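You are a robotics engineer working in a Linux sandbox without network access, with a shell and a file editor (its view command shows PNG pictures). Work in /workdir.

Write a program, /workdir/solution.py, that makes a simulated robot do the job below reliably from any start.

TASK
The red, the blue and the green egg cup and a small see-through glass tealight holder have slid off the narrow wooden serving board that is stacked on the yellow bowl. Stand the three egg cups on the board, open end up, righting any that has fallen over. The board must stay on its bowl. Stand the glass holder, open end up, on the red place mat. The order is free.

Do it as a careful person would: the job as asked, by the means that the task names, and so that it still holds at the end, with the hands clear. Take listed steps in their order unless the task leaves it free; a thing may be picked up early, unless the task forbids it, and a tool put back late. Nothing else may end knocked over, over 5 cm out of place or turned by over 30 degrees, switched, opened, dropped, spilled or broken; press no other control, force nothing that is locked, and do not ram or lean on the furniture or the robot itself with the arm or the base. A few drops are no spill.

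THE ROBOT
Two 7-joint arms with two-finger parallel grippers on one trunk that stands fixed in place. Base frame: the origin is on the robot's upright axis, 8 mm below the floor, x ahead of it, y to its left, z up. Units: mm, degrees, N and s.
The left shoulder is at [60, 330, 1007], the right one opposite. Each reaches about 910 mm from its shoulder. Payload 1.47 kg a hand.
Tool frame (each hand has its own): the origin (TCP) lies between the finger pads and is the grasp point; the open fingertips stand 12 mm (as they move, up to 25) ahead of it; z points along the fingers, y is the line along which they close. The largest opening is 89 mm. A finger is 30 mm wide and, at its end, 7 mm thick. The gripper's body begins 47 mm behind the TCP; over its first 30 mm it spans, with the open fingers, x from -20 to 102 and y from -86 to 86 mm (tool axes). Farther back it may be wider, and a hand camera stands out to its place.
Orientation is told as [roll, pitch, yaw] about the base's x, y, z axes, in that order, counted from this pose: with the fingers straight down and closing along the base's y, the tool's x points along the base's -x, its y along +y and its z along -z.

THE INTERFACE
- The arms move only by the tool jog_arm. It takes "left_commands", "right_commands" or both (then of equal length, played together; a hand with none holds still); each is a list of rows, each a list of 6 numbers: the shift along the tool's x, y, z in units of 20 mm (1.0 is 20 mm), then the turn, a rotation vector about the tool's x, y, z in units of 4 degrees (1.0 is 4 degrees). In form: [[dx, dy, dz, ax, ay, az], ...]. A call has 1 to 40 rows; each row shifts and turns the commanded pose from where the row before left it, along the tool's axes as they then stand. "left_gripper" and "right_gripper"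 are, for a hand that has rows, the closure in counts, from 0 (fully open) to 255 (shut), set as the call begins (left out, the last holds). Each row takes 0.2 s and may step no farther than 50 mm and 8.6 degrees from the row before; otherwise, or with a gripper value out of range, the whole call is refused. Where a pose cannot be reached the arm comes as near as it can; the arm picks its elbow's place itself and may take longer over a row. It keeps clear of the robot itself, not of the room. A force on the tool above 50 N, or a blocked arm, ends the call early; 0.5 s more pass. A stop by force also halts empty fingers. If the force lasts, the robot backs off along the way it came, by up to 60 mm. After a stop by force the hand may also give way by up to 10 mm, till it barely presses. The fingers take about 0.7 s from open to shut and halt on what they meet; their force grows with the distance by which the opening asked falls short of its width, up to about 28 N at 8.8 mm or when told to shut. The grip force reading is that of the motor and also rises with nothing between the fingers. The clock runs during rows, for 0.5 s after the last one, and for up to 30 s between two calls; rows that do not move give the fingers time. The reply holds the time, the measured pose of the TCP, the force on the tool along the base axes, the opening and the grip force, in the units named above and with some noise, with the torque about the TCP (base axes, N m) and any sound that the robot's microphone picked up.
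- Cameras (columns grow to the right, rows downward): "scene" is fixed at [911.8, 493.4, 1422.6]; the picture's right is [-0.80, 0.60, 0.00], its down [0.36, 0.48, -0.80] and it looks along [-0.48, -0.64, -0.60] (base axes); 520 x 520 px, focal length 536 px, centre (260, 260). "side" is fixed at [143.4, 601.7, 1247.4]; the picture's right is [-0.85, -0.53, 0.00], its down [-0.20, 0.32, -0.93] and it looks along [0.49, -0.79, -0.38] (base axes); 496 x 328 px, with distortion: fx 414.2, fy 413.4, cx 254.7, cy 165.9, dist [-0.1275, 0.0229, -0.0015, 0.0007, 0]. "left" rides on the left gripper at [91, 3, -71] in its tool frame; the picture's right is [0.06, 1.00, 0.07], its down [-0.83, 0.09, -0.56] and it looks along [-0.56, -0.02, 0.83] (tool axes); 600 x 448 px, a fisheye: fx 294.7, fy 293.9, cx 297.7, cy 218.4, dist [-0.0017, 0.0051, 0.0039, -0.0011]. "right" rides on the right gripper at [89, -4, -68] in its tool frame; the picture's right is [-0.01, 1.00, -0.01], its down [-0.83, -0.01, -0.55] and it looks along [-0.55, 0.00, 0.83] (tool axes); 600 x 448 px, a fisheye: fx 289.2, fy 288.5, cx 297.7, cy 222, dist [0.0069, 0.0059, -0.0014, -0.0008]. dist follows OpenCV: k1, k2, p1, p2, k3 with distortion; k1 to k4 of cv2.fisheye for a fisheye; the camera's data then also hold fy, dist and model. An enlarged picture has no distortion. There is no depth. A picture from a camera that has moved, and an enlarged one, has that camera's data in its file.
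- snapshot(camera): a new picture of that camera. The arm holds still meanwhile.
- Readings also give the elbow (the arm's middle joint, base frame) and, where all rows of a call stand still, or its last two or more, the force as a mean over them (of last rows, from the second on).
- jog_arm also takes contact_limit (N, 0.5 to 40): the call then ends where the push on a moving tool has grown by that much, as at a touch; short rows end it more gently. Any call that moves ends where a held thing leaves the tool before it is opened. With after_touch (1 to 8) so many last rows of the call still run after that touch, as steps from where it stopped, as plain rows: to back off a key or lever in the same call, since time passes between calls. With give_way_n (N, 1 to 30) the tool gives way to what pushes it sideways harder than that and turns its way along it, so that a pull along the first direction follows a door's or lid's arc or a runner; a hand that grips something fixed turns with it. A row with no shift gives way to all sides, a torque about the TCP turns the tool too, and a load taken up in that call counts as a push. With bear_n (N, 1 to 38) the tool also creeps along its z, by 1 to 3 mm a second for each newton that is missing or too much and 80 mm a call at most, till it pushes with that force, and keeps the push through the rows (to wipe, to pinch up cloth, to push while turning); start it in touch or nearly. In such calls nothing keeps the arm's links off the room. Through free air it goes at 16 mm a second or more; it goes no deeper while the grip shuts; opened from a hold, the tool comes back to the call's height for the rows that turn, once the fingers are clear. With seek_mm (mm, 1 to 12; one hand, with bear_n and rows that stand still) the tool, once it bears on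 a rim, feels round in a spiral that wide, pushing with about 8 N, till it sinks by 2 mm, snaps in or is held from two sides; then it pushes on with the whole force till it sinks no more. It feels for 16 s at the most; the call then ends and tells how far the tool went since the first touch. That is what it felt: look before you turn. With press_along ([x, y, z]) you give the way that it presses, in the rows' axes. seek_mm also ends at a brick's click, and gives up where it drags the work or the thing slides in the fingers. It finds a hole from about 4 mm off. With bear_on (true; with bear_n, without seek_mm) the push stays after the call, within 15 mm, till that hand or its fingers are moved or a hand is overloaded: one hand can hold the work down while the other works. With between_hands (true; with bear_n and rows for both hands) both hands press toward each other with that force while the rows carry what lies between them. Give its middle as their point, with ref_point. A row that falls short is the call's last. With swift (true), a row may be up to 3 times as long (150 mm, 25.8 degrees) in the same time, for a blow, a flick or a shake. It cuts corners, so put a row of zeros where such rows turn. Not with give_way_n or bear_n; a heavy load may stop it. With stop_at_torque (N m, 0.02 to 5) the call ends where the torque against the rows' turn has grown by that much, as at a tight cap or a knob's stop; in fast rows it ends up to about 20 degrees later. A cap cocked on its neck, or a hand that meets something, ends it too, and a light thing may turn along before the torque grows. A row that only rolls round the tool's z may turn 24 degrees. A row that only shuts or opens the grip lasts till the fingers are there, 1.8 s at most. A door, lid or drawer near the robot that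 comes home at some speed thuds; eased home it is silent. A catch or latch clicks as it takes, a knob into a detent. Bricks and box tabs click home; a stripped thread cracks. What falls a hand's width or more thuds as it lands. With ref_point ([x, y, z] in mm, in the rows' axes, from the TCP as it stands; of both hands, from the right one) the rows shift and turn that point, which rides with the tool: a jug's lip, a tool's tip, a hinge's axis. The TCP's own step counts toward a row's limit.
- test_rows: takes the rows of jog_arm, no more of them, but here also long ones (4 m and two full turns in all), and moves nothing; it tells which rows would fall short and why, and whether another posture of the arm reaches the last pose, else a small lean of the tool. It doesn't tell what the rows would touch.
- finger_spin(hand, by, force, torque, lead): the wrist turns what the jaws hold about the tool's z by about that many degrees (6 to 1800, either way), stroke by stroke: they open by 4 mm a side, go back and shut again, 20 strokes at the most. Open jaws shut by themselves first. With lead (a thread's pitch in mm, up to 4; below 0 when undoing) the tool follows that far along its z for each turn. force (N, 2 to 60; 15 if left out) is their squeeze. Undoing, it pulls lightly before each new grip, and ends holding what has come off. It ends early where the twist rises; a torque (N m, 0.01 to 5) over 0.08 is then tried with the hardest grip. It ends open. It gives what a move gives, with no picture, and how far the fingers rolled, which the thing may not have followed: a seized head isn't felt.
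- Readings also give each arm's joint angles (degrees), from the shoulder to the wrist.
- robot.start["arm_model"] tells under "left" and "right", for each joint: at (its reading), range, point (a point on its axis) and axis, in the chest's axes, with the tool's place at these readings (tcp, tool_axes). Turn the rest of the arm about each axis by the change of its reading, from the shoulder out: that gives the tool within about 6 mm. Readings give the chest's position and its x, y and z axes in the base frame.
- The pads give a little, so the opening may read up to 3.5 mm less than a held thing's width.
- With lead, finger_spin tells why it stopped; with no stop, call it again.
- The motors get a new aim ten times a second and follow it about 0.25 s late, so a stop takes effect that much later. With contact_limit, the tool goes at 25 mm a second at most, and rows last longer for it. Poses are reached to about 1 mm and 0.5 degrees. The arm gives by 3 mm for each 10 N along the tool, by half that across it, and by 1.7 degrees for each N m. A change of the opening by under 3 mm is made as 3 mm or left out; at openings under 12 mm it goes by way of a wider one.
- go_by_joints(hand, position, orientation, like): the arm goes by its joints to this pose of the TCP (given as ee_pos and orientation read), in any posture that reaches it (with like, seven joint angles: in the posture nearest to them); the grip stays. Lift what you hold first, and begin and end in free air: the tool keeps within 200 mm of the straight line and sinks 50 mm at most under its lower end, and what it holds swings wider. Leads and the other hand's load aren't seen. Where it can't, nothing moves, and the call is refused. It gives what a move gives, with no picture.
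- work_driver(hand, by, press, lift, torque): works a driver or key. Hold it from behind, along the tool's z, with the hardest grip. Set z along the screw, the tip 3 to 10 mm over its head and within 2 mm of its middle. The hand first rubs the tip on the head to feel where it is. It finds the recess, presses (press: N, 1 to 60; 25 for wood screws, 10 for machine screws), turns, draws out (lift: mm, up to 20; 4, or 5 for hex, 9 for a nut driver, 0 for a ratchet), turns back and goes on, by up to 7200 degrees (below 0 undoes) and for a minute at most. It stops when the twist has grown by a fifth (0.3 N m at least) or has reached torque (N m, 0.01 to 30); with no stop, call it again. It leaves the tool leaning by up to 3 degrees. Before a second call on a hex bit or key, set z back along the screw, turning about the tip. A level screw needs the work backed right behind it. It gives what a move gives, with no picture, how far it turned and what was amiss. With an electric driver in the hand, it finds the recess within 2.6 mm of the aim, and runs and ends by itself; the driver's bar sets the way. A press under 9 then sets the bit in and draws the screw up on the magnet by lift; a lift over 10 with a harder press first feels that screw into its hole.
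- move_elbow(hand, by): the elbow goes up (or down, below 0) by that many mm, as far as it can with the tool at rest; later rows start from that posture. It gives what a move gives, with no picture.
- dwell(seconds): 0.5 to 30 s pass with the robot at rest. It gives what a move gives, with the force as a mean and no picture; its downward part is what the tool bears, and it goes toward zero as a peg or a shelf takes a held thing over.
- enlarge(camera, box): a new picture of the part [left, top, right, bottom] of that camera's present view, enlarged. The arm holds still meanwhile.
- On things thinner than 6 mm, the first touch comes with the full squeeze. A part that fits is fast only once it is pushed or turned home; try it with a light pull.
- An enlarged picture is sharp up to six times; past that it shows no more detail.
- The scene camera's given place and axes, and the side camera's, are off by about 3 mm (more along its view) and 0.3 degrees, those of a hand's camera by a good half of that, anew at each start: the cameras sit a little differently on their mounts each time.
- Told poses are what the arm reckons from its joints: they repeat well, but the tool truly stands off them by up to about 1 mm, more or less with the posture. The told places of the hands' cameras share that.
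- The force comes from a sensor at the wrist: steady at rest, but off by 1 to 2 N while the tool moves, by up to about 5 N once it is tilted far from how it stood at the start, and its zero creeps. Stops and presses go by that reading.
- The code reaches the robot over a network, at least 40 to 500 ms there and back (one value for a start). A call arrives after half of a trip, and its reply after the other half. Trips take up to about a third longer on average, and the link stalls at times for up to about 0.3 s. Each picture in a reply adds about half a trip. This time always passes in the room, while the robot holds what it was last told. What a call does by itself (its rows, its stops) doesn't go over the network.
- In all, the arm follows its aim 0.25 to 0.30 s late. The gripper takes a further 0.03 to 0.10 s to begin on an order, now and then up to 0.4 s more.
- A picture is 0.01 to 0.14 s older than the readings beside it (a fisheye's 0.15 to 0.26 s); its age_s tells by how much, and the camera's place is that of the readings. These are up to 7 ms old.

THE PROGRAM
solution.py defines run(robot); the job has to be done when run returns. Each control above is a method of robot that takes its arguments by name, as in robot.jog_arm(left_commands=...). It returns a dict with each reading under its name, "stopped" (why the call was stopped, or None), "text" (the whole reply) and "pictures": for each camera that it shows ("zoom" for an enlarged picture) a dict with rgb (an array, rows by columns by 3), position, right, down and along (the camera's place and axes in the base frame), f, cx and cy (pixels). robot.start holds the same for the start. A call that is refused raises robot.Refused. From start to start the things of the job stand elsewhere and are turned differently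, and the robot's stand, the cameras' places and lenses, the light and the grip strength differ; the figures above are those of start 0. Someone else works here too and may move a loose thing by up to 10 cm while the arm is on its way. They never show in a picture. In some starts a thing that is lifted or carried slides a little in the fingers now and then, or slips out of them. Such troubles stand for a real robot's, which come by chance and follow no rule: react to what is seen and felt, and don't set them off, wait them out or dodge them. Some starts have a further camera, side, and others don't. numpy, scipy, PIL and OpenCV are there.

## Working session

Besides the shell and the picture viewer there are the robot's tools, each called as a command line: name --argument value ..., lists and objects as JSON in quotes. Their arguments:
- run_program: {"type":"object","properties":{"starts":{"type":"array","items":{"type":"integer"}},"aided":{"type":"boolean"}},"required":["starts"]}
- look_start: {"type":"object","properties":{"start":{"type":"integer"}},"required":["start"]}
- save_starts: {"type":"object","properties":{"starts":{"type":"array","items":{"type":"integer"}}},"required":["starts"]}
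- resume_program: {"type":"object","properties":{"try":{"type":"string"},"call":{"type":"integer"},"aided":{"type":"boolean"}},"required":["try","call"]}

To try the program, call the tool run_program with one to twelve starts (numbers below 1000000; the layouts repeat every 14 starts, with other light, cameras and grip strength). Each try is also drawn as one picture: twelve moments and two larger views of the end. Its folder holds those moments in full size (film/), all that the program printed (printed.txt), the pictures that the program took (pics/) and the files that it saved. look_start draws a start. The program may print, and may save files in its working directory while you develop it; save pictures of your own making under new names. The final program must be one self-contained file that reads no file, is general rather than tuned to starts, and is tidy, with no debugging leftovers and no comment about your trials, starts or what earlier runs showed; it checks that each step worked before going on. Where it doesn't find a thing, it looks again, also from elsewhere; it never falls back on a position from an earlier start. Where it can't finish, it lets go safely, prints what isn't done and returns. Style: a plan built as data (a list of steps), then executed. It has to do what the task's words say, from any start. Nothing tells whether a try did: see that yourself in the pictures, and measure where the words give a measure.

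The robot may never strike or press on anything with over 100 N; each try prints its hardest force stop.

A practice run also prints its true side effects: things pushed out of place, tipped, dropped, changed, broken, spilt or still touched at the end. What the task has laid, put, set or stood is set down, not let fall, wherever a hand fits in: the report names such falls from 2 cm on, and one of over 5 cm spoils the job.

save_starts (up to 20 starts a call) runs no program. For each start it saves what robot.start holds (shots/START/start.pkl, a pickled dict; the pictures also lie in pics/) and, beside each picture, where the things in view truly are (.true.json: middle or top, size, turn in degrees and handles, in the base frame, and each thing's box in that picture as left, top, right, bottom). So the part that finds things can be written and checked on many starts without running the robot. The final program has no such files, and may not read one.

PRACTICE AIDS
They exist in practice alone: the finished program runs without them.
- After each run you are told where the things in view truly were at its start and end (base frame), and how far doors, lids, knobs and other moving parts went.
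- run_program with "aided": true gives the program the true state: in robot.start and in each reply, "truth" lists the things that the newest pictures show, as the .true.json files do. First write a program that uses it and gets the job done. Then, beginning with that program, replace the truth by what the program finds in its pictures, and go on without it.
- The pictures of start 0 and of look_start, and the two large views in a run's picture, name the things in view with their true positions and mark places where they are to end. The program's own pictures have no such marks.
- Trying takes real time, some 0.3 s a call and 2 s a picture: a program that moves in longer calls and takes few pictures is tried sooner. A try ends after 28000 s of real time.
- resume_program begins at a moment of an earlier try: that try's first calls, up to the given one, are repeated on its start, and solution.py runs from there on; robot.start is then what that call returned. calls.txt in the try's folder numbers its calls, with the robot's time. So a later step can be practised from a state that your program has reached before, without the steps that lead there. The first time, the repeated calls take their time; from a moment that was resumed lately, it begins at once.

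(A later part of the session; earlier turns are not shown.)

```bash
cd /workdir && cat src/44_cups.py
```

```text
# How far each cup's glaze stands out by its colour, when it looks dull and when it looks vivid.
VIVIDNESS = {"red": (0.55, 0.85), "blue": (0.26, 0.6), "green": (0.13, 0.23)}


def tints(logs, background):
    """How far each pixel stands out from the background by each cup's colour."""
    red, green, blue = np.moveaxis(logs, -1, 0)
    warmth, darkness = redness(background), background[0] - red
    return {"red": red - green - warmth,
            "blue": (blue - red + 0.15) * ramp(blue - green, -0.04, 0.1) * ramp(darkness, 0.1, 0.4),
            "green": (green - red + warmth) * ramp(green - blue, 0.12, 0.35) * ramp(darkness, 0.2, 0.5)}


def glazed(tint, vividness):
    """How surely pixels with this tint show a glaze of that vividness, from 0 to 1."""
    return np.float32(ramp(tint / vividness, 0.4, 0.8))


class Patch:
    """The part of a view round one thing, seen square on, with its edges."""

    def __init__(self, view, thing, cell, hidden=None, margin=32):
        self.eye, self.range = view.position, norm(thing.centre - view.position)
        self.axes = rotation(swing(view.axes[:, 2], thing.centre - view.position)) @ view.axes
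        self.cell, self.half = cell, int((thing.radius + margin) / cell)
        span = np.arange(-self.half, self.half + 1) * cell
        grid = plane_grid(thing.centre, self.axes[:, 1], self.axes[:, 0], span, span)
        self.logs, self.seen = view.sample(view.logs, grid)
        if hidden is not None:
            covered = hidden(cv2.resize(grid, (30, 30)), self.eye, thing.name)
            self.seen &= cv2.resize(np.float32(covered), self.seen.shape) < 0.3
        self.openness = self.seen[norm(grid - thing.centre) < thing.radius + 6].mean()
        self.edges = edge_field([view], grid, 1) * self.seen[..., None]

    def project(self, points):
        q = (points - self.eye) @ self.axes
        return np.float32(q[..., :2] / np.maximum(q[..., 2:], 1) * self.range / self.cell + self.half)

    def edge_support(self, thing):
        """How much of the thing's contour and of the rings that face the camera lies on edges of the picture."""
        rings = thing.rings(24)
        pixels = self.project(rings)
        height = (self.eye - thing.centre) @ thing.axis
        front, behind = (cv2.convexHull(part.reshape(-1, 2))[:, 0] for part in (pixels[1:], pixels[:2]))
        if height < thing.outline[1, 1]:
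            front, behind = behind, front
        cover = self.inside(front)
        total = self.along(front) + self.along(behind, 1 - cover)
        if abs(height) > thing.half_height:
            total += self.along(pixels[-1 if height > 0 else 0], cv2.erode(cover, None, iterations=2))
        if height > thing.half_height:
            crease, lip = self.project(rings[-2:] - WALL * unit(rings[-1] - rings[-1].mean(0)))
            total += self.looks_into(thing) * (self.along(lip) + 0.7 * self.along(crease, self.inside(lip)))
        return total * self.cell / 300

    def looks_into(self, thing):
        """How well the camera sees into the thing's open end, from 0 to 1."""
        return ramp(((self.eye - thing.centre) @ thing.axis - thing.half_height) / self.range, 0.15, 0.45)

    def inside(self, loop):
        return cv2.fillConvexPoly(np.zeros(self.seen.shape, np.uint8), np.int32(loop.round()), 1)

    def along(self, loop, shown=None):
        """The length in cells over which a closed line follows edges, where it is shown."""
        sides = np.roll(loop, -1, 0) - loop
        points = loop[:, None] + sides[:, None] * np.float32([[0.12], [0.38], [0.62], [0.88]])
        edges = cv2.remap(self.edges, points, None, cv2.INTER_LINEAR)
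        if shown is not None:
            edges *= cv2.remap(shown, points, None, cv2.INTER_NEAREST)[..., None]
        x, y = sides.T
        wanted = np.stack([x * x - y * y, -2 * x * y], 1) / (norm(sides)[:, None] + 1e-6)
        return float((np.maximum((edges * wanted[:, None]).sum(2), 0) * norm(edges)).mean(1).sum())


class CupPatch(Patch):
    """A patch round a cup, whose colours speak for (+1) or against (-1) the cup being there."""

    def __init__(self, view, cup, cell, hidden=None, margin=32):
        super().__init__(view, cup, cell, hidden, margin)
        logs, seen = self.logs, self.seen
        shown = logs[seen] if seen.any() else logs[0]
        background = np.median(shown[shown[:, 1] >= np.median(shown[:, 1])], 0)
        core = int(450 / cell ** 2)
        colours = {name: glazed(tint, np.clip(np.sort(tint * seen, None)[-core], *VIVIDNESS[name]))
                   for name, tint in tints(logs, background).items()}
        murky = (ramp(np.median(shown[:, 0]) - logs[..., 0], 0.3, 0.6)
                 * ramp(np.median(redness(shown)) - redness(logs), -0.03, 0.05))
        doubt = np.max([murky, *colours.values()], 0)
        self.own = colours[cup.name] * seen
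        disc = cv2.getStructuringElement(cv2.MORPH_ELLIPSE, (int(6 / cell) | 1,) * 2)
        filled = ndimage.binary_fill_holes(cv2.morphologyEx(self.own, cv2.MORPH_CLOSE, disc) > 0.5)
        self.evidence = np.float32(np.maximum(self.own - (1 - self.own) * (1 - 0.85 * doubt), 1.5 * filled - 1) * seen)

    def silhouette(self, rings):
        pixels = (16 * self.project(rings)).round().astype(np.int32)
        mask = np.zeros(self.evidence.shape, np.uint8)
        for part in (pixels[:2], pixels[1:]):
            cv2.fillConvexPoly(mask, cv2.convexHull(part.reshape(-1, 2)), 255, cv2.LINE_AA, 4)
        return cv2.erode(mask, None).astype(np.float32) / 255

    def support(self, rings):
        return float(self.silhouette(rings).ravel() @ self.evidence.ravel()) * self.cell ** 2 / 1500


def clearest(patches):
    return sorted(patches, key=lambda patch: patch.range / (patch.openness + 0.01))[:4]


def outlined(patches, thing):
    """The thing's edge support for each patch that shows it."""
    return sum(patch.edge_support(thing) for patch in patches) / max(sum(patch.openness for patch in patches), 0.5)


def support(patches, cup, by_edges=False):
    rings = cup.rings()
    return sum(patch.support(rings) + (patch.edge_support(cup) if by_edges else 0.0) for patch in patches)


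def likeness(patches, cup):
    """How well the cup's outline matches the colour in the patches: 1 at best, near 0 for other things."""
    inside = outside = area = 0.0
    for patch in patches:
        mask = patch.silhouette(cup.rings())
        around = cv2.dilate(mask, np.ones((int(20 / patch.cell) | 1,) * 2, np.uint8)) - mask
        inside += (mask * (patch.evidence > 0.1)).sum() * patch.cell ** 2
        outside += (around * patch.own).sum() * patch.cell ** 2
        area += (mask * patch.seen).sum() * patch.cell ** 2
    return (inside - outside) / max(area, 700)


def refine_cup(patches, cup, floor, resize=False, by_edges=False, effort=250):
    """Shift and turn the cup until its outline fits best; it keeps touching the floor's height, if any."""
    def varied(q):
        trial = replace(cup, centre=cup.centre + q[:3], axis=unit(cup.axis + cup.axes[:, :2] @ q[3:5]))
        if resize:
            trial = replace(trial, outline=CUP_OUTLINE * np.clip(q[5], 0.94, 1.06))
        return trial

    def score(q):
        trial = varied(q)
        gap = 0.0 if floor is None else trial.rings()[..., 2].min() - floor
        return support(patches, trial, by_edges) - 0.004 * len(patches) * math.hypot(gap, 1)

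    steps = np.array([3, 3, 3, 0.25, 0.25] + [0.03] * resize) / (1 + by_edges)
    q, best = maximise(score, [0.0] * 5 + [cup.radius / CUP_OUTLINE[-1, 0]] * resize, steps, effort)
    return varied(q), best


def fit_cup(patches, cup, floor, by_edges=False):
    """The pose and size of a cup near its given place, whichever way up it is."""
    axes = [UP, -UP] + [unit(level(h) + UP * rise) for rise, step in ((0, 45), (1.1, 90), (-1.1, 120))
                        for h in np.arange(0, 360, step) * DEG]
    trials = [refine_cup(patches, replace(cup, axis=axis), floor, effort=70) for axis in axes]
    shortlist = trials[:2] + sorted(trials[2:], key=lambda t: -t[1])[:3]
    trials = [refine_cup(patches, trial, floor) for trial, _ in shortlist]
    if by_edges:
        starts = [cup] + [trial for trial, _ in trials] + [replace(t, axis=a) for (t, _), a in zip(trials, axes[:2])]
        trials = [refine_cup(patches, settled(start, floor), floor, True, True, 200) for start in starts]
        # The lines inside an open end always find some edges by chance.
        trials = [(trial, score - 0.18 * sum(patch.looks_into(trial) * patch.openness for patch in patches))
                  for trial, score in trials]
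    return refine_cup(patches, max(trials, key=lambda t: t[1])[0], floor, True, by_edges, 400)[0]


def lying_axis(thing, heading):
    """The axis of a thing that lies on its side, on its rim and its widest part near the foot."""
    rise, run = thing.outline[-1] - thing.outline[thing.outline[:2, 0].argmax()]
    return unit(level(heading) + UP * rise / run)


def settled(thing, floor):
    """The thing in the resting pose that it is nearly in."""
    if floor is None:
        return thing
    for axis in (UP, -UP, lying_axis(thing, heading_of(thing.axis))):
        if angle_between(axis, thing.axis) < 11 * DEG:
            return replace(thing, axis=axis).resting_on(floor)
    return thing.resting_on(floor)


def fit_cup_at(views, scene, name, place):
    """The cup that best explains what the views show near this place, and how well it does, from 0 to 1."""
    cup = Vessel(name, place, UP, CUP_OUTLINE)
    for _ in range(2):
        floor = scene.floor_under(cup)
        cup = cup if floor is None else cup.resting_on(floor)
        patches = clearest(CupPatch(view, cup, 1.3, scene.hidden if floor else None) for view in views)
        cup, moved = fit_cup(patches, cup, floor), cup.centre
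        if norm(cup.centre - moved) < 10:
            break
    match = likeness(patches, cup) * ramp(outlined(patches, cup), 0.1, 0.35)
    return settled(replace(cup, outline=CUP_OUTLINE), floor), match


def find_cup(views, colours, scene, name):
    """The cup of this colour on the table, on the board or in the bowl, or None."""
    cell = 4.0
    glaze = [glazed(tints(v.logs, c)[name], np.mean(VIVIDNESS[name])) for v, c in zip(views, colours)]
    grids = np.array([work_grid(scene.table + height, cell) for height in (22, 50, 80, 108)])
    scores = []
    for grid in grids:
        tint = mean_over(views, glaze, grid, 3) ** 2
        blob = cv2.GaussianBlur(tint, (0, 0), 11 / cell) - 1.6 * cv2.GaussianBlur(tint, (0, 0), 30 / cell)
        possible = (read_map(scene.top, grid) > 0) & (read_map(scene.clutter, grid) < 110)
        if scores:
            possible = (scene.board.margin(grid) > 0) | (scene.bowl.distance(grid) < 0)
        scores.append(blob * possible)
    best, found = 0.38, None
    for centre, _ in peaks(np.array(scores), grids, 5, 45):
        cup, match = fit_cup_at(views, scene, name, centre)
        if match > best and norm(cup.centre - centre) < 40:
            best, found = match, cup
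        if best > 0.55:
            break
    return found


def rim_darkness(views, glass):
    """How dark the top of the glass's wall is in the views, all the way round."""
    ring = circle(glass.radius - 3.3, glass.half_height - 1, 72) @ glass.axes.T
    return float(mean_over(views, [v.dark_lines for v in views], glass.centre + ring[None], min(2, len(views))).mean())


def mirrored(patch, glass):
    """How well the dark in a patch suits the way the glass faces: seen from its foot, its wall mirrors black."""
    within = patch.inside(cv2.convexHull(patch.project(glass.rings()).reshape(-1, 2))[:, 0]) * patch.seen
    if not within.any():
        return 0.0
    light = patch.logs[..., 0]
    dark = np.average(light < np.median(light[patch.seen]) - 0.75, weights=within)
    expected = np.interp(unit(patch.eye - glass.centre) @ glass.axis, (-0.35, 0.0, 0.5, 0.8), (1, -1, -1, 0))
    return (ramp(dark, 0.03, 0.11) - 0.5) * expected * patch.openness


def fit_glass(views, scene, glass, any_way_up):
    """The glass near its given place, by its contour and its dark rim, and how well it matches the views."""
    patches = clearest(Patch(view, glass, 1.3, scene.hidden) for view in views)
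    floor = scene.floor_under(glass) or scene.table

    def score(trial):
        return outlined(patches, trial) + rim_darkness(views, trial)

    def varied(start, q):
        return replace(start, centre=start.centre + np.append(q[:2], 0.0), axis=rotation(q[2] * UP) @ start.axis)

    def refined(start):
        return varied(start, maximise(lambda q: score(varied(start, q)), np.zeros(3), [1.5, 1.5, 0.08], 120)[0])

    axes = (UP, *circle(1.0)[:12]) if any_way_up else (glass.axis,)
    poses, shifts = [replace(glass, axis=axis).resting_on(floor) for axis in axes], block(*[range(-15, 16, 3)] * 2, [0])
    fits = sorted((max((varied(pose, shift) for shift in shifts), key=score) for pose in poses), key=score)[-3:]
    fits = [refined(replace(fit, axis=way * fit.axis)) for fit in fits for way in (1, -1)[:1 + any_way_up]]
    best = max(fits, key=lambda fit: score(fit) + 0.8 * np.mean([mirrored(patch, fit) for patch in patches]))
    return best, score(best)


def glass_rims(views, colours, scene):
    """Places with a level dark ring through which the table or the mat shows, the clearest first."""
    light = [np.float32(v.logs[..., 1] > c[1] - 0.6) for v, c in zip(views, colours)]
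    scored = []
    for rim, roundness in find_rings(views, 31, [scene.table + 57], 6):
        glass = Vessel(GLASS, rim, UP, GLASS_OUTLINE).resting_on(scene.table)
        darkness = max(rim_darkness(views, replace(glass, centre=glass.centre + shift))
                       for shift in block(*[range(-5, 6)] * 2, [0]))
        clear = mean_over(views, light, rim + circle(16.0)[None]).mean()
        scored.append((roundness * darkness * (1.0 if read_map(scene.mat, rim) > 0 else ramp(clear, 0.1, 0.5)), glass))
    return [glass.centre for score, glass in sorted(scored, key=lambda entry: -entry[0]) if score > 0.035]


def glints(views, scene):
    """Places near the bowl or the mat that are as full of edges as a glass on its side."""
    cell = 4.0
    grid = work_grid(scene.table + 32, cell)
    busy = [ramp(cv2.morphologyEx(v.logs, cv2.MORPH_GRADIENT, np.ones((5, 5))).max(2), 0.12, 0.3) for v in views]
    solids = np.min([solid.distance(grid) for solid in scene.solids(GLASS)], 0)
    agreed = mean_over(views, busy, grid, 3) ** 2 * (solids > 12)
    blob = cv2.GaussianBlur(agreed, (0, 0), 27 / cell) - 1.1 * cv2.GaussianBlur(agreed, (0, 0), 60 / cell)
    near = read_map(ndimage.grey_dilation(scene.mat, 35), grid) > 0
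    near |= (scene.board.margin(grid) > -130) & (read_map(ndimage.uniform_filter(scene.clutter, 15), grid) < 70)
    return [place for place, _ in peaks(blob * near * (read_map(scene.top, grid) > 0), grid, 3, 50)]


def find_glass(views, colours, scene):
    """The glass, whichever way up it is, or None."""
    for place in glass_rims(views, colours, scene) + glints(views, scene):
        if read_map(scene.top, place) > 0 and scene.bowl.distance(place) > 20:
            glass, match = fit_glass(views, scene, Vessel(GLASS, place, UP, GLASS_OUTLINE), True)
            if match > 0.6:
                return glass
    return None


def refit_load(scene, view, held):
    """A cup between the pads, in the tool's frame, after it may have slid and turned on them."""
    patch = CupPatch(view, held.carried_to(view.tool), 0.7, scene.hidden)

    def slid(q):
        return replace(held, centre=held.centre + q[:3], axis=rotation(q[3:]) @ held.axis)

    def score(q):
        cup, change = slid(q).carried_to(view.tool), norm(q * (1, 2, 1, 25, 25, 25))
        return 0.6 * patch.support(cup.rings()) + patch.edge_support(cup) - 0.005 * math.hypot(change, 2)

    shifts = np.arange(-18, 19, 3.0)
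    starts = [np.array([x, 0, z, 0, turn * DEG, 0]) for x in shifts for z in shifts for turn in range(-24, 25, 8)]
    fits = [maximise(score, start, [1.5] * 3 + [0.08] * 3, 200)
            for start in [np.zeros(6)] + sorted(starts, key=score)[-5:]]
    q = max(fits, key=lambda fit: fit[1])[0]
    if likeness([patch], slid(q).carried_to(view.tool)) < 0.3:
        return held
    return slid(q * (1, 0, 1, 0, abs(q[4]) > 5 * DEG, 0))


def refit(scene, thing, views, any_way_up):
    """The thing as these close views show it near its given place, or None if one of them does not."""
    if thing.name == GLASS:
        glass, _ = fit_glass(views, scene, thing, any_way_up)
        singles = [fit_glass([view], scene, glass, False) for view in views[-2:]]
        return glass if all(match > 0.7 and norm(fit.centre - glass.centre) < 9 for fit, match in singles) else None
    floor = scene.floor_under(thing)
    patches = [CupPatch(view, thing, 0.8, scene.hidden if floor else None) for view in views]
    if any_way_up:
        cup = fit_cup(patches, thing, floor, by_edges=True)
    else:
        shifted = (replace(thing, centre=thing.centre + shift) for shift in block(*[range(-14, 15, 2)] * 2, [0]))
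        cup = max(shifted, key=lambda trial: support(patches, trial, by_edges=True))
        cup, _ = refine_cup(patches, cup, floor, by_edges=True)
    agreed = all(likeness([patch], cup) > 0.3 for patch in patches if patch.openness > 0.6)
    return settled(cup, floor) if agreed and likeness(patches, cup) > 0.4 else None


def shifted_on_board(scene, cup, views):
    """Whether the views show the cup clearly better at another place on the board than at its given one."""
    patches = [CupPatch(view, cup, 1.6, margin=120) for view in views]
    shifts = block(range(-110, 111, 5), range(-30, 31, 5), [0]) @ scene.board.frame.R.T
    scores = np.array([sum(max(patch.support(cup.rings() + shift), 0) for patch in patches) for shift in shifts])
    return scores.max() > max(scores[norm(shifts) < 11].max() + 0.15, 0.3)


def read_scene(views, table=None):
    """The scene in these views, or None if they lack the bowl, its board or the mat. table is its felt height."""
    rings = find_rings(views, 86, np.arange(760, 930, 10) if table is None else [table + BOWL_HEIGHT], 1)
    board = find_board(views, rings[0][0]) if rings and rings[0][1] > 0.25 else None
    if board is None:
        return None
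    if table is None:
        table = board.top[2] - BOARD_THICKNESS - BOWL_HEIGHT
    board = replace(board, top=np.append(board.top[:2], table + BOWL_HEIGHT + BOARD_THICKNESS))
    rim = fit_bowl(views, np.append(rings[0][0][:2], table + BOWL_HEIGHT - 2))
    colours = [table_colour(view, rim, table) for view in views]
    mat, top = find_mat(views, colours, table), find_table_top(views, rim, table)
    if not mat.any():
        return None
    clutter = map_clutter(views, backgrounds(views, colours, table, mat, top), table, board, top)
    scene = Scene(table, board, Vessel("bowl", rim, UP, BOWL_OUTLINE).resting_on(table), mat, top, clutter)
    for name in (*CUPS, GLASS):
        thing = find_glass(views, colours, scene) if name == GLASS else find_cup(views, colours, scene, name)
        if thing is not None:
            scene.things[name] = thing
    grid = work_grid(table)
    known = scene.board.margin(grid) > -25
    for thing in (scene.bowl, *scene.things.values()):
        known |= norm((grid - thing.centre)[..., :2]) < thing.radius + 26
    clutter = ndimage.grey_opening(np.where(known, 0, clutter), 2)
    # Thin handles and rails on tall things hardly show, so those get room to spare.
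    scene.clutter = np.maximum(clutter, ndimage.grey_dilation(np.where(clutter > 85, 1.25 * clutter, 0), 3))
    return scene
```

```bash
cd /workdir && cat src/60_plan.py; sed -n 1,12p src/70_job.py; cat dev/build.sh; awk 'length>120' src/*.py
```

```text
# ---------------------------------------------------------------- choosing grips and paths

# A grasp or a set-down: the tool's pose, the opening that clears the thing, the offsets that lead the
# empty and the laden hand away from that pose, the thing in the tool frame, and its width in the grip.
Grip = namedtuple("Grip", "pose opening empty_way laden_way held width")

STAND_OFF = 64.0
LIFT = 30.0
HOVER = 54.0  # clears a standing cup, and keeps a load that slides down the pads off the table
ROUTE_GAP = 20.0
LEAST_GAP = 2.0
FLOOR_GAP = 3.0
TILTS = np.array([0, 10, -10, 20, -20, 30, -28, -35, 40, 52, 60, 65, 69]) * DEG
GRIP_SPOTS = np.array(list(itertools.product(np.arange(-24, 25, 2.0), np.arange(-6, 41, 2.0))))
CRUISING_HEIGHTS = (60, 80, 110, 140, 165, 190, 220, 260, 310, 370)
# Costs of places along the board, by their distance from the bowl's middle toward the arm's side.
BOARD_SLOTS = {-55: 0.0, 0: 0.9, 55: 1.8, -68: 3.5, 68: 3.5, -28: 4.0, 28: 4.0, -84: 4.5, 84: 4.5, -100: 5.0, 100: 5.0}
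# Costs of setting a thing on the table to grip it anew, by its tilt there in degrees.
DETOURS = {0: 6.0, 86.5: 11.0, -86.5: 11.0, 180: 18.0}


def tilted(heading, tilt, roll=0.0):
    """Tool axes with the camera toward heading and the fingers tilted toward it."""
    return rotation(roll * level(heading)) @ tool_axes(-tilt * level(heading + 90 * DEG), heading)


def hand_depth(axes, opening):
    """How far the hand reaches below its TCP."""
    return -min((points @ axes[2]).min() for points in hand_points(round(opening)))


def way_from(pose, offsets):
    return [pose.shifted(offset) for offset in offsets]


def retreats(pose):
    """Straight ways out of a pose that keep to the plane between the pads."""
    back, closing = -pose.R[:, 2], pose.R[:, 1]
    return [[STAND_OFF * unit(way - closing * (way @ closing))] for way in (back, UP, back * (1, 1, 0.3))]


def crowding(gap):
    return 8 * math.exp((LEAST_GAP - gap) / 4) if gap >= LEAST_GAP else math.inf


def cheapest(options, evaluate):
    """Yield (cost, result) in rising order, evaluating no more of the (base cost, option) pairs than needed."""
    ready = []
    for base, option in sorted((o for o in options if o[0] < math.inf), key=lambda o: o[0]) + [(math.inf, None)]:
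        ready.sort(key=lambda entry: -entry[0])
        while ready and ready[-1][0] <= base + 0.2 + 0.04 * len(ready):
            yield ready.pop()
        if option is not None:
            extra, result = evaluate(*option)
            if extra < math.inf:
                ready.append((base + extra, result))


def seating(thing, axis, spots):
    """For the thing with this axis at each of these (x, z) spots between the pads: how far inside the pads' edge
    its best contact lies, how far its contacts do on average, and how wide it is there."""
    tip = fingertip(2 * thing.radius)

    def depth_in_pad(offsets):
        x, z = np.moveaxis(spots[:, None] + offsets, 2, 0)
        return np.minimum(PAD_HALF_WIDTH - abs(x), np.minimum(tip - z, z - tip + PAD_LENGTH))

    if abs(axis[1]) > 0.7:
        middle = depth_in_pad(0.0)[:, 0]
        purchase = np.minimum(depth_in_pad(circle(thing.radius - 3)[:, :2]).max(1), middle + 12)
        return purchase, middle + 6, np.full(len(spots), 2 * thing.half_height)
    heights = np.linspace(-thing.half_height, thing.half_height, 22)
    radii = np.interp(heights, thing.outline[:, 1], thing.outline[:, 0])
    depths = depth_in_pad(heights[:, None] * axis[::2])
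    widest = np.where(depths > -3, radii, 0).max(1)
    band = radii > widest[:, None] - 0.9
    purchase, seat = np.where(band, depths, -1).max(1), (band * depths).sum(1) / band.sum(1)
    on_foot = widest < thing.radius - 1
    purchase[on_foot] = np.where(widest[on_foot] == radii[0], np.minimum(depths[on_foot, 0], 7), -1)
    return purchase, np.where(on_foot, purchase, seat), 2 * widest


def about_to_slip(held, gripped):
    """Whether a load has slid from where it was gripped to the very edge of the pads."""
    purchase, _, _ = seating(held, held.axis, held.centre[None, ::2])
    return norm(held.centre - gripped.centre) > 7 and purchase[0] < 2.5


def holds(thing, axes, floor):
    """Good ways to have the thing between the pads with the tool so turned: (cost, held, width)."""
    axis = thing.axis @ axes
    aligned = unit(axis * ((0, 1, 0) if abs(axis[1]) > 0.7 else (1, 0, 1)))
    tip = fingertip(2 * thing.radius)
    purchase, seat, widths = seating(thing, aligned, GRIP_SPOTS)
    rise = -GRIP_SPOTS @ axes[2, ::2]
    spare = thing.centre[2] + rise - hand_depth(axes, 2 * thing.radius) - floor
    back = GRIP_SPOTS[:, 1] + ((thing.rings() - thing.centre) @ axes[:, 2]).min()
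    cost = (0.25 * np.maximum(0, 10 - purchase) + 0.2 * np.maximum(0, 14 - seat) + 0.03 * norm(GRIP_SPOTS - (0, 14))
            + 0.5 * np.maximum(0, 5.5 - spare) + (angle_between(axis, aligned) / (9 * DEG)) ** 2)
    cost[(purchase < 3) | (spare < FLOOR_GAP) | (back < max(-38, tip - 30 - thing.radius))] = math.inf
    shallow = cost - 0.36 * GRIP_SPOTS[:, 1]
    return [(cost[i], replace(thing, centre=np.insert(GRIP_SPOTS[i], 1, 0), axis=aligned), widths[i])
            for i in {cost.argmin(), shallow.argmin(), (shallow + 0.6 * rise).argmin()} if cost[i] < math.inf]


def resting_tilts(held):
    """The tool tilts at which the held thing can be set down, each with the thing's own tilt in degrees."""
    if abs(held.axis[1]) > 0.7:
        return [(0.0, 86.5), (20 * DEG, 86.5)]
    upright = math.atan2(held.axis[0], -held.axis[2])
    options = [(wrap(upright + lean * DEG), lean) for lean in DETOURS]
    return [(tilt, lean) for tilt, lean in options if -42 * DEG < tilt < 73 * DEG]


class Planner:
    """Chooses what one arm does in a scene, by how much room each choice leaves."""

    def __init__(self, scene, arm, name=None):
        self.scene, self.arm, self.name = scene, arm, name

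    def hand_gaps(self, pose, opening, ignore=None):
        """How far the hand and the forearm stay from each obstacle."""
        wrist = self.arm.posture(pose)[0]
        arm = wrist + np.array([[0], [90]]) * unit(self.arm.shoulder + 150 * UP - wrist)
        gaps = self.scene.distances(np.vstack([arm, pose.to_base(np.vstack(hand_points(round(opening))))]), ignore)
        return np.minimum(gaps[:, :2].min(1) - 70, gaps[:, 2:].min(1))

    def hand_gap(self, pose, opening, ignore=None):
        return self.hand_gaps(pose, opening, ignore).min()

    def load_gaps(self, pose, held):
        return self.scene.distances(held.carried_to(pose).rings().reshape(-1, 3), held.name).min(1)

    def all_gaps(self, pose, opening, held):
        """The gaps from the hand and from its load to each obstacle, and to the table, which needs half the room."""
        lowest = pose.p[2] - hand_depth(pose.R, opening)
        if held is None:
            return np.append(self.hand_gaps(pose, opening), 2 * (lowest - self.scene.table))
        lowest = min(lowest, held.carried_to(pose).rings()[..., 2].min())
        return np.hstack([self.hand_gaps(pose, opening, held.name), self.load_gaps(pose, held),
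                          2 * (lowest - self.scene.table)])

    def route(self, start, end, opening, held=None):
        """Waypoints of a low path to end that keeps its distance, or None. A load is kept lower still."""
        ends = [(pose, self.all_gaps(pose, opening, held)) for pose in (start, end)]

        def risk(pose):
            """An obstacle that is near at an end of the path may be as near only round that end."""
            gaps = self.all_gaps(pose, opening, held)
            excused = np.min([near - 3 + 0.3 * max(pose.travel_to(place) - 25, 0) for place, near in ends], 0)
            return crowding(gaps[gaps < np.minimum(excused, ROUTE_GAP)].min(initial=math.inf) / 2 + 1) / 2

        def evaluate(*path):
            waypoints = [b for a, b in zip(path, path[1:]) if a.travel_to(b) > 0] or [end]
            return sum(map(risk, self.arm.trace([path[0]] + waypoints, 14, 6 * DEG))), waypoints

        def shaft(pose):
            """A place at or beside the pose from which the hand can rise."""
            sides = [pose.shifted(side) for side in circle(40.0, count=8)]
            options = [(0.0, (pose,))] + [(1.5 + 0.1 * self.arm.strain(side), (side,)) for side in sides]
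            rated = cheapest(options, lambda foot: (evaluate(pose, foot, foot.shifted(140 * UP))[0], foot))
            return next(rated, (None, pose))[1]

        first, last = shaft(start), shaft(end)
        paths, lowest = ([], max(start.p[2], end.p[2])) if held else ([(0.0, (start, end))], 0.0)
        for height in sorted({max(self.scene.table + rise, lowest) for rise in CRUISING_HEIGHTS}):
            up, down = (pose.shifted(UP * max(height - pose.p[2], 0)) for pose in (first, last))
            cost = (height - self.scene.table) / (60 if held else 300)
            paths.append((cost, (start, first, up, down, last, end)))
            for turning_place in (up.p, down.p) if held else ():
                turn = [Pose(turning_place, up.R), Pose(turning_place, down.R)]
                if all(self.arm.strain(pose) < math.inf for pose in turn):
                    paths.append((cost + 0.7, (start, first, up, *turn, down, last, end)))
        return next(cheapest(paths, evaluate), (None, None))[1]

    def best_way(self, pose, ways, gap_at):
        """The cost of the best of these ways from the pose, each a list of offsets, and that way."""
        def evaluate(way):
            stops = self.arm.trace([pose] + way_from(pose, way), 12, 1)
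            return crowding(min(gap_at(stop) for stop in stops)), way

        return next(cheapest([(0.3 * i, (way,)) for i, way in enumerate(ways)], evaluate), (math.inf, []))

    def empty_way(self, pose, opening):
        """The best way to draw the open fingers off what stands between them, and its cost."""
        return self.best_way(pose, retreats(pose), lambda stop: self.hand_gap(stop, opening, self.name))

    def room_for(self, pose, held, width, aside=None):
        """The cost of opening the fingers at this pose and of coming and going, and the Grip that does it.
        The load goes straight up or down, unless a direction is given in which it may be drawn aside."""
        cost, opening = min((crowding(self.hand_gap(pose, opening, self.name)) + extra, opening)
                            for opening, extra in ((min(width + 19, FULL_OPENING), 0.0), (width + 11, 1.0)))
        empty_cost, empty = self.empty_way(pose, opening) if cost < math.inf else (cost, [])
        if not empty:
            return math.inf, None
        allowances = np.maximum(0.0, 9 - self.load_gaps(pose, held))
        lifts = [[HOVER * UP]] if aside is None else [
            [LIFT * UP], [6 * UP + 12 * aside, 10 * UP + 45 * aside, LIFT * UP + 55 * aside], *retreats(pose)]
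        laden_cost, laden = self.best_way(pose, lifts, lambda stop: min(self.hand_gap(stop, width, self.name),
                                                                        *self.load_gaps(stop, held) + allowances))
        return max(cost, empty_cost) + laden_cost / 2, Grip(pose, opening, empty, laden, held, width)

    @cached_property
    def free_spots(self):
        """Roomy places on the bare table, in easy reach, for setting a thing down to grip it anew."""
        scene = self.scene
        grid = work_grid(scene.table + 25, 15.0)
        room = np.minimum(scene.distance(grid, self.name), scene.distance(grid + 55 * UP, self.name))
        inside = read_map(scene.top, grid)
        score = (np.minimum(room, 160) / 25 + np.minimum(inside, 130) / 20
                 - abs(norm((grid - self.arm.shoulder)[..., :2]) - 520) / 50 - norm(grid - scene.board.top) / 200)
        return [p - 25 * UP for p, _ in peaks((score + 20) * (room > 60) * (inside > 60), grid, 2, 80)]

    @cached_property
    def goals(self):
        """Where the thing is to stand, each place with a cost. Cups stand over the bowl, where the board can't tip."""
        scene, board = self.scene, self.scene.board
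        if self.name == GLASS:
            grid = work_grid(scene.table + MAT_THICKNESS)
            score = np.minimum(scene.mat, 150) - 0.5 * np.maximum(norm((grid - self.arm.shoulder)[..., :2]), 600)
            middle = grid[scene.mat > 0.9 * scene.mat.max()].mean(0)
            score = (score + 500 - 0.1 * norm(grid - middle)) * (scene.mat > 70)
            return [(place, 1.0 * i) for i, (place, _) in enumerate(peaks(score, grid, 3, 60))]
        along = level(board.heading) * np.sign(level(board.heading) @ (0, self.arm.side, 0))
        middle = board.top + along * ((scene.bowl.centre - board.top) @ along)
        return [(middle + along * offset, cost) for offset, cost in BOARD_SLOTS.items()]

    @lru_cache(maxsize=256)
    def righting_cost(self, place, degrees):
        """How awkward it is to take a thing from its open end when it lies at this place with that heading."""
        heading = degrees * DEG
        tcp = np.array(place) + 18 * level(heading) + 36 * UP
        poses = Pose(tcp, tilted(heading, -25 * DEG)), Pose(tcp, tilted(heading + math.pi, 65 * DEG))
        return min(12.0, *(3 * self.arm.strain(pose) + crowding(self.hand_gap(pose, FULL_OPENING, self.name) / 2 - 4)
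                           for pose in poses))

    def detour_cost(self, place, axis):
        """What it adds to leave the thing on the table in this way; leaving it as it was gains nothing."""
        before = self.scene.things[self.name]
        cost = 8.0 * (norm((before.centre - place)[:2]) < 40 and before.axis @ axis > 0.9)
        return cost + (self.righting_cost(tuple(place), round(heading_of(axis) / DEG)) if abs(axis[2]) < 0.5 else 0.0)

    def set_downs(self, held, width, near=None, to_goal=True):
        """Ways to set the held thing down, best first: at its goal if it can stand there, else on the table."""
        options = []
        for tilt, lean in resting_tilts(held):
            height = -held.carried_to(Pose(np.zeros(3), tilted(0.0, tilt))).rings(32)[..., 2].min()
            shortfall = max(0.0, hand_depth(tilted(0.0, tilt), width) + 2 - height)
            if shortfall > 12:
                continue
            for heading in self.scene.board.heading + np.arange(0, 360, 15) * DEG:
                axes = tilted(heading, tilt)
                places = [(spot, DETOURS[lean] + 0.5 * i + self.detour_cost(spot, axes @ held.axis))
                          for i, spot in enumerate(self.free_spots)]
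                for place, cost in places + (self.goals if to_goal and lean == 0 else []):
                    pose = Pose(place - (axes @ held.centre) * (1, 1, 0) + (height + 1.05 * shortfall) * UP, axes)
                    cost += self.arm.strain(pose) + 0.5 * (tilt / (45 * DEG)) ** 2 + 1.5 * shortfall
                    if near is not None and cost < math.inf:
                        cost += 0.15 * abs(self.arm.posture(pose)[1] - self.arm.posture(near)[1])
                    options.append((cost, (pose,)))

        def evaluate(pose):
            others = [t for t in self.scene.things.values() if t.name != self.name]
            rings = held.carried_to(pose).rings().reshape(-1, 3)
            if any(other.distance(rings).min() < 5 for other in others):
                return math.inf, None
            return self.room_for(pose, held, width)

        return cheapest(options, evaluate)

    def grasps(self, thing):
        """Ways to take the thing up, best first, counting in what can then be done with it."""
        floor = self.scene.floor_under(thing) or thing.rings()[..., 2].min()
        if abs(thing.axis[2]) > 0.99:
            turns = [(heading, 0.0) for heading in np.arange(0, 360, 10) * DEG]
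        else:
            sides = (0, 90, 180, 270) if abs(thing.axis[2]) < 0.2 else (0, 180)
            turns = [(heading_of(thing.axis) + (side + skew) * DEG, roll * DEG)
                     for side in sides for skew in (0, -14, 14) for roll in (0, -12, 12, -24, 24)]
        options = []
        for (heading, roll), tilt in itertools.product(turns, TILTS):
            axes = tilted(heading, tilt, roll)
            if self.arm.strain(Pose(thing.centre - 20 * axes[:, 2], axes)) == math.inf:
                continue
            for cost, held, width in holds(thing, axes, floor):
                pose = Pose(thing.centre - axes @ held.centre, axes)
                later = min((DETOURS[lean] if lean else 0.0 for _, lean in resting_tilts(held)), default=math.inf)
                cost += self.arm.strain(pose) + 0.7 * (tilt / (45 * DEG)) ** 2 + (roll / (24 * DEG)) ** 2
                options.append((cost + later, (pose, held, width, later)))
        around = circle(1.0, count=16)
        room = self.scene.distance(thing.centre + 30 * around + thing.half_height * UP, self.name)
        outlooks = {}

        def evaluate(pose, held, width, later):
            cost, grip = self.room_for(pose, held, width, around[room.argmax()])
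            if cost == math.inf:
                return cost, None
            key = (*(held.centre / 6).round(), *(held.axis * 12).round())
            if key not in outlooks:
                outlooks[key] = next(self.set_downs(held, width), (math.inf, None))[0]
            return cost + outlooks[key] - later, grip

        return cheapest(options, evaluate)

    def viewpoints(self, thing, earlier):
        """Poses that show the thing from another side than the earlier views did, best first."""
        here, options = self.arm.pose, []
        for rise, heading in itertools.product(np.array([25, 40, 55, 70]) * DEG, np.arange(0, 360, 30) * DEG):
            toward = level(heading) * math.cos(rise) + UP * math.sin(rise)
            apart = min((angle_between(toward, view.position - thing.centre) for view in earlier), default=math.pi)
            cost = 6 * max(0.0, 55 * DEG - apart) + 2 * abs(rise - (70 if thing.name == GLASS else 50) * DEG)
            for roll in np.arange(-135, 180, 45) * DEG:
                pose = self.arm.aim(thing.centre + 290 * toward, thing.centre, roll)
                effort = (norm(pose.p - here.p) / 400 + norm(pose.R - here.R).sum() / 4
                          + 0.8 * angle_between(pose.R[:, 2], -UP) ** 2)
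                if pose.R[2, 2] < -0.35:
                    options.append((cost + effort + self.arm.strain(pose), (pose,)))

        def evaluate(pose):
            hidden = self.scene.hidden(thing.rings(8), pose.to_base(self.arm.camera.p), thing.name).mean()
            low = pose.p[2] - hand_depth(pose.R, FULL_OPENING) - self.scene.table
            return 8 * hidden + crowding(min(self.hand_gap(pose, FULL_OPENING), low - 40) - 30), pose

        return cheapest(options, evaluate)


# ---------------------------------------------------------------- the job

Step = namedtuple("Step", "action things", defaults=[()])

# Where the left camera stands and looks in a survey; the right one mirrors it. The arm rests at the last.
LOOKOUTS = np.array([((480, 170, 1190), (520, 150, 750)), ((740, 140, 1180), (680, 120, 750)),
                     ((760, 440, 1180), (660, 330, 750)), ((480, 540, 1180), (520, 400, 750))], float)
SQUEEZE = 14.0
MAX_ROUNDS = 40
MAX_ATTEMPTS = 10
MAX_CHOICES = 25
UNREADABLE = (ValueError, IndexError, ZeroDivisionError, cv2.error)  # from fits to pictures that show nothing usable
#!/bin/sh
cd /workdir && cat src/*.py "$@" | python3 -c "import sys; open('solution.py','w').write(sys.stdin.read().rstrip()+'\n')" && python3 -m py_compile solution.py && rm -rf __pycache__
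```

```bash
cd /workdir && sed -n 92,104p runs/031_start1008/calls.txt | cut -c1-260; sed -n '/#95 /,$p' runs/031_start1008/log.txt | cut -c1-170; dev/build.sh && tail -5 solution.py && grep -n -i -E "truth|debug|pickle|open\(" solution.py; wc solution.py
```

```text
92 246.2 s enlarge
93 246.7 s test_rows
94 249.9 s jog_arm
95 250.0 s enlarge
96 259.2 s test_rows
97 263.2 s jog_arm
98 263.3 s enlarge
99 269.5 s jog_arm
100 271.1 s jog_arm
101 274.2 s jog_arm
102 274.6 s test_rows
103 277.8 s jog_arm
104 277.9 s enlarge
#95 t250 pick red
    p[721.9  47.3 801.2] h44 t-35 r24 w41+19 held[12.0  0.0 22.0] [0.0 1.0 0.0] gap11.9 top140 cpu4
    at [727.4  39.8 778.4] tilt86 err [3.4 0.8 1.4] tilt 88
    gripped 40.6 [-0.5, 0.6, 7.7] [5.0, 63.4, 13.6, 55.1, 33.2, 64.1, 39.3]
  SETBACK the left arm fell short [725.5  90.6 841.6] 40.6 [1.2, 59.3, 13.1, 56.5, 32.8, 69.0, 38.7]
#101 t274 put red
    p[634.2 264.8 801.8] h26 t0 r0 w41+19 held[12.0  0.0 22.0] [0.0 1.0 0.0] gap85.9 top97 cpu0
    load [11.9  0.0 29.3] [0.0 1.0 0.0] tilt90 err [ 0.5  1.2 -4.4] tilt 88
    p[634.3 264.8 809.1] h26 t0 r0 w41+19 held[11.9  0.0 29.3] [0.0 1.0 0.0] gap86.1 top104 cpu0
    load [11.7  0.0 29.8] [0.0 1.0 0.0] tilt90 err [-0.1  0.3 -4.9] tilt 88
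   #109 stop: stopped in row 29 (left hand): the force on the tool changed by as much as was asked; the  [633.6, 265.5, 802.8] [-0.2, -0.2, 0.4] 40.6
    release dz -6.3
    at [642.6 268.8 778.5] tilt86 err [1.6 0.8 1.5] tilt 88
#112 t298 survey
    table 758.6 board [643.9 -42.2 845.2] 100.8 | red [644 267 779] 86 | blue [652 -94 866] 0 | green [644 -42 866] 0 | glass [ 640 -469  789] 0 cpu22
#129 t324 inspect red
    at [643.2 268.4 778.5] tilt86 err [2.2 0.4 1.5] tilt 88
#135 t356 pick red
    p[649.6 254.2 792.0] h-66 t-20 r0 w42+19 held[-10.0   0.0  18.0] [ 0.9 -0.0 -0.4] gap31.5 top93 cpu2
    at [642.4 268.4 778.5] tilt86 err [1.4 0.4 1.5] tilt 88
    gripped 39.0 [0.1, -0.3, 0.1] [5.5, 45.5, 10.7, 80.1, -25.0, 69.6, -40.2]
    load [-9.6  0.0 24.5] [ 0.9  0.0 -0.4] tilt86 err [ 0.2  1.8 -4.5] tilt 87
    opening 39.0
#142 t376 put red
    p[625.4  28.8 884.3] h-64 t66 r0 w42+19 held[-9.6  0.0 24.5] [ 0.9  0.0 -0.4] gap17.1 top180 cpu0
    load [-10.2   0.0  25.0] [ 0.9  0.0 -0.4] tilt0 err [ 2.9 -3.5 -2.0] tilt 2
    board blue ['0.62', '0.60'] green ['0.14', '0.77']
   #149 stop: stopped in row 26 (left hand): the force on the tool changed by as much as was asked; the  [627.3, 28.3, 882.3] [0.3, 0.2, 0.9] 39.0
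    release dz -2.0
    at [633.6  11.9 865.8] tilt0 err [ 1.6 -3.1  0.8] tilt 0
#152 t403 survey
    table 758.6 board [644.0 -42.1 845.2] 100.7 | red [632  16 866] 0 | blue [653 -94 866] 0 | green [644 -43 866] 0 | glass [ 640 -469  789] 0 cpu20
end #170 t433 cpu156
    if job.in_doubt or job.handled:
        print("Not done: the last look over the table, which would confirm how things stand.")
    for name in job.left_to_do():
        print("Not done:", "the glass holder does not stand on the mat." if name == GLASS
              else f"the {name} egg cup does not stand on the board.")
 1806 10640 87605 solution.py
```

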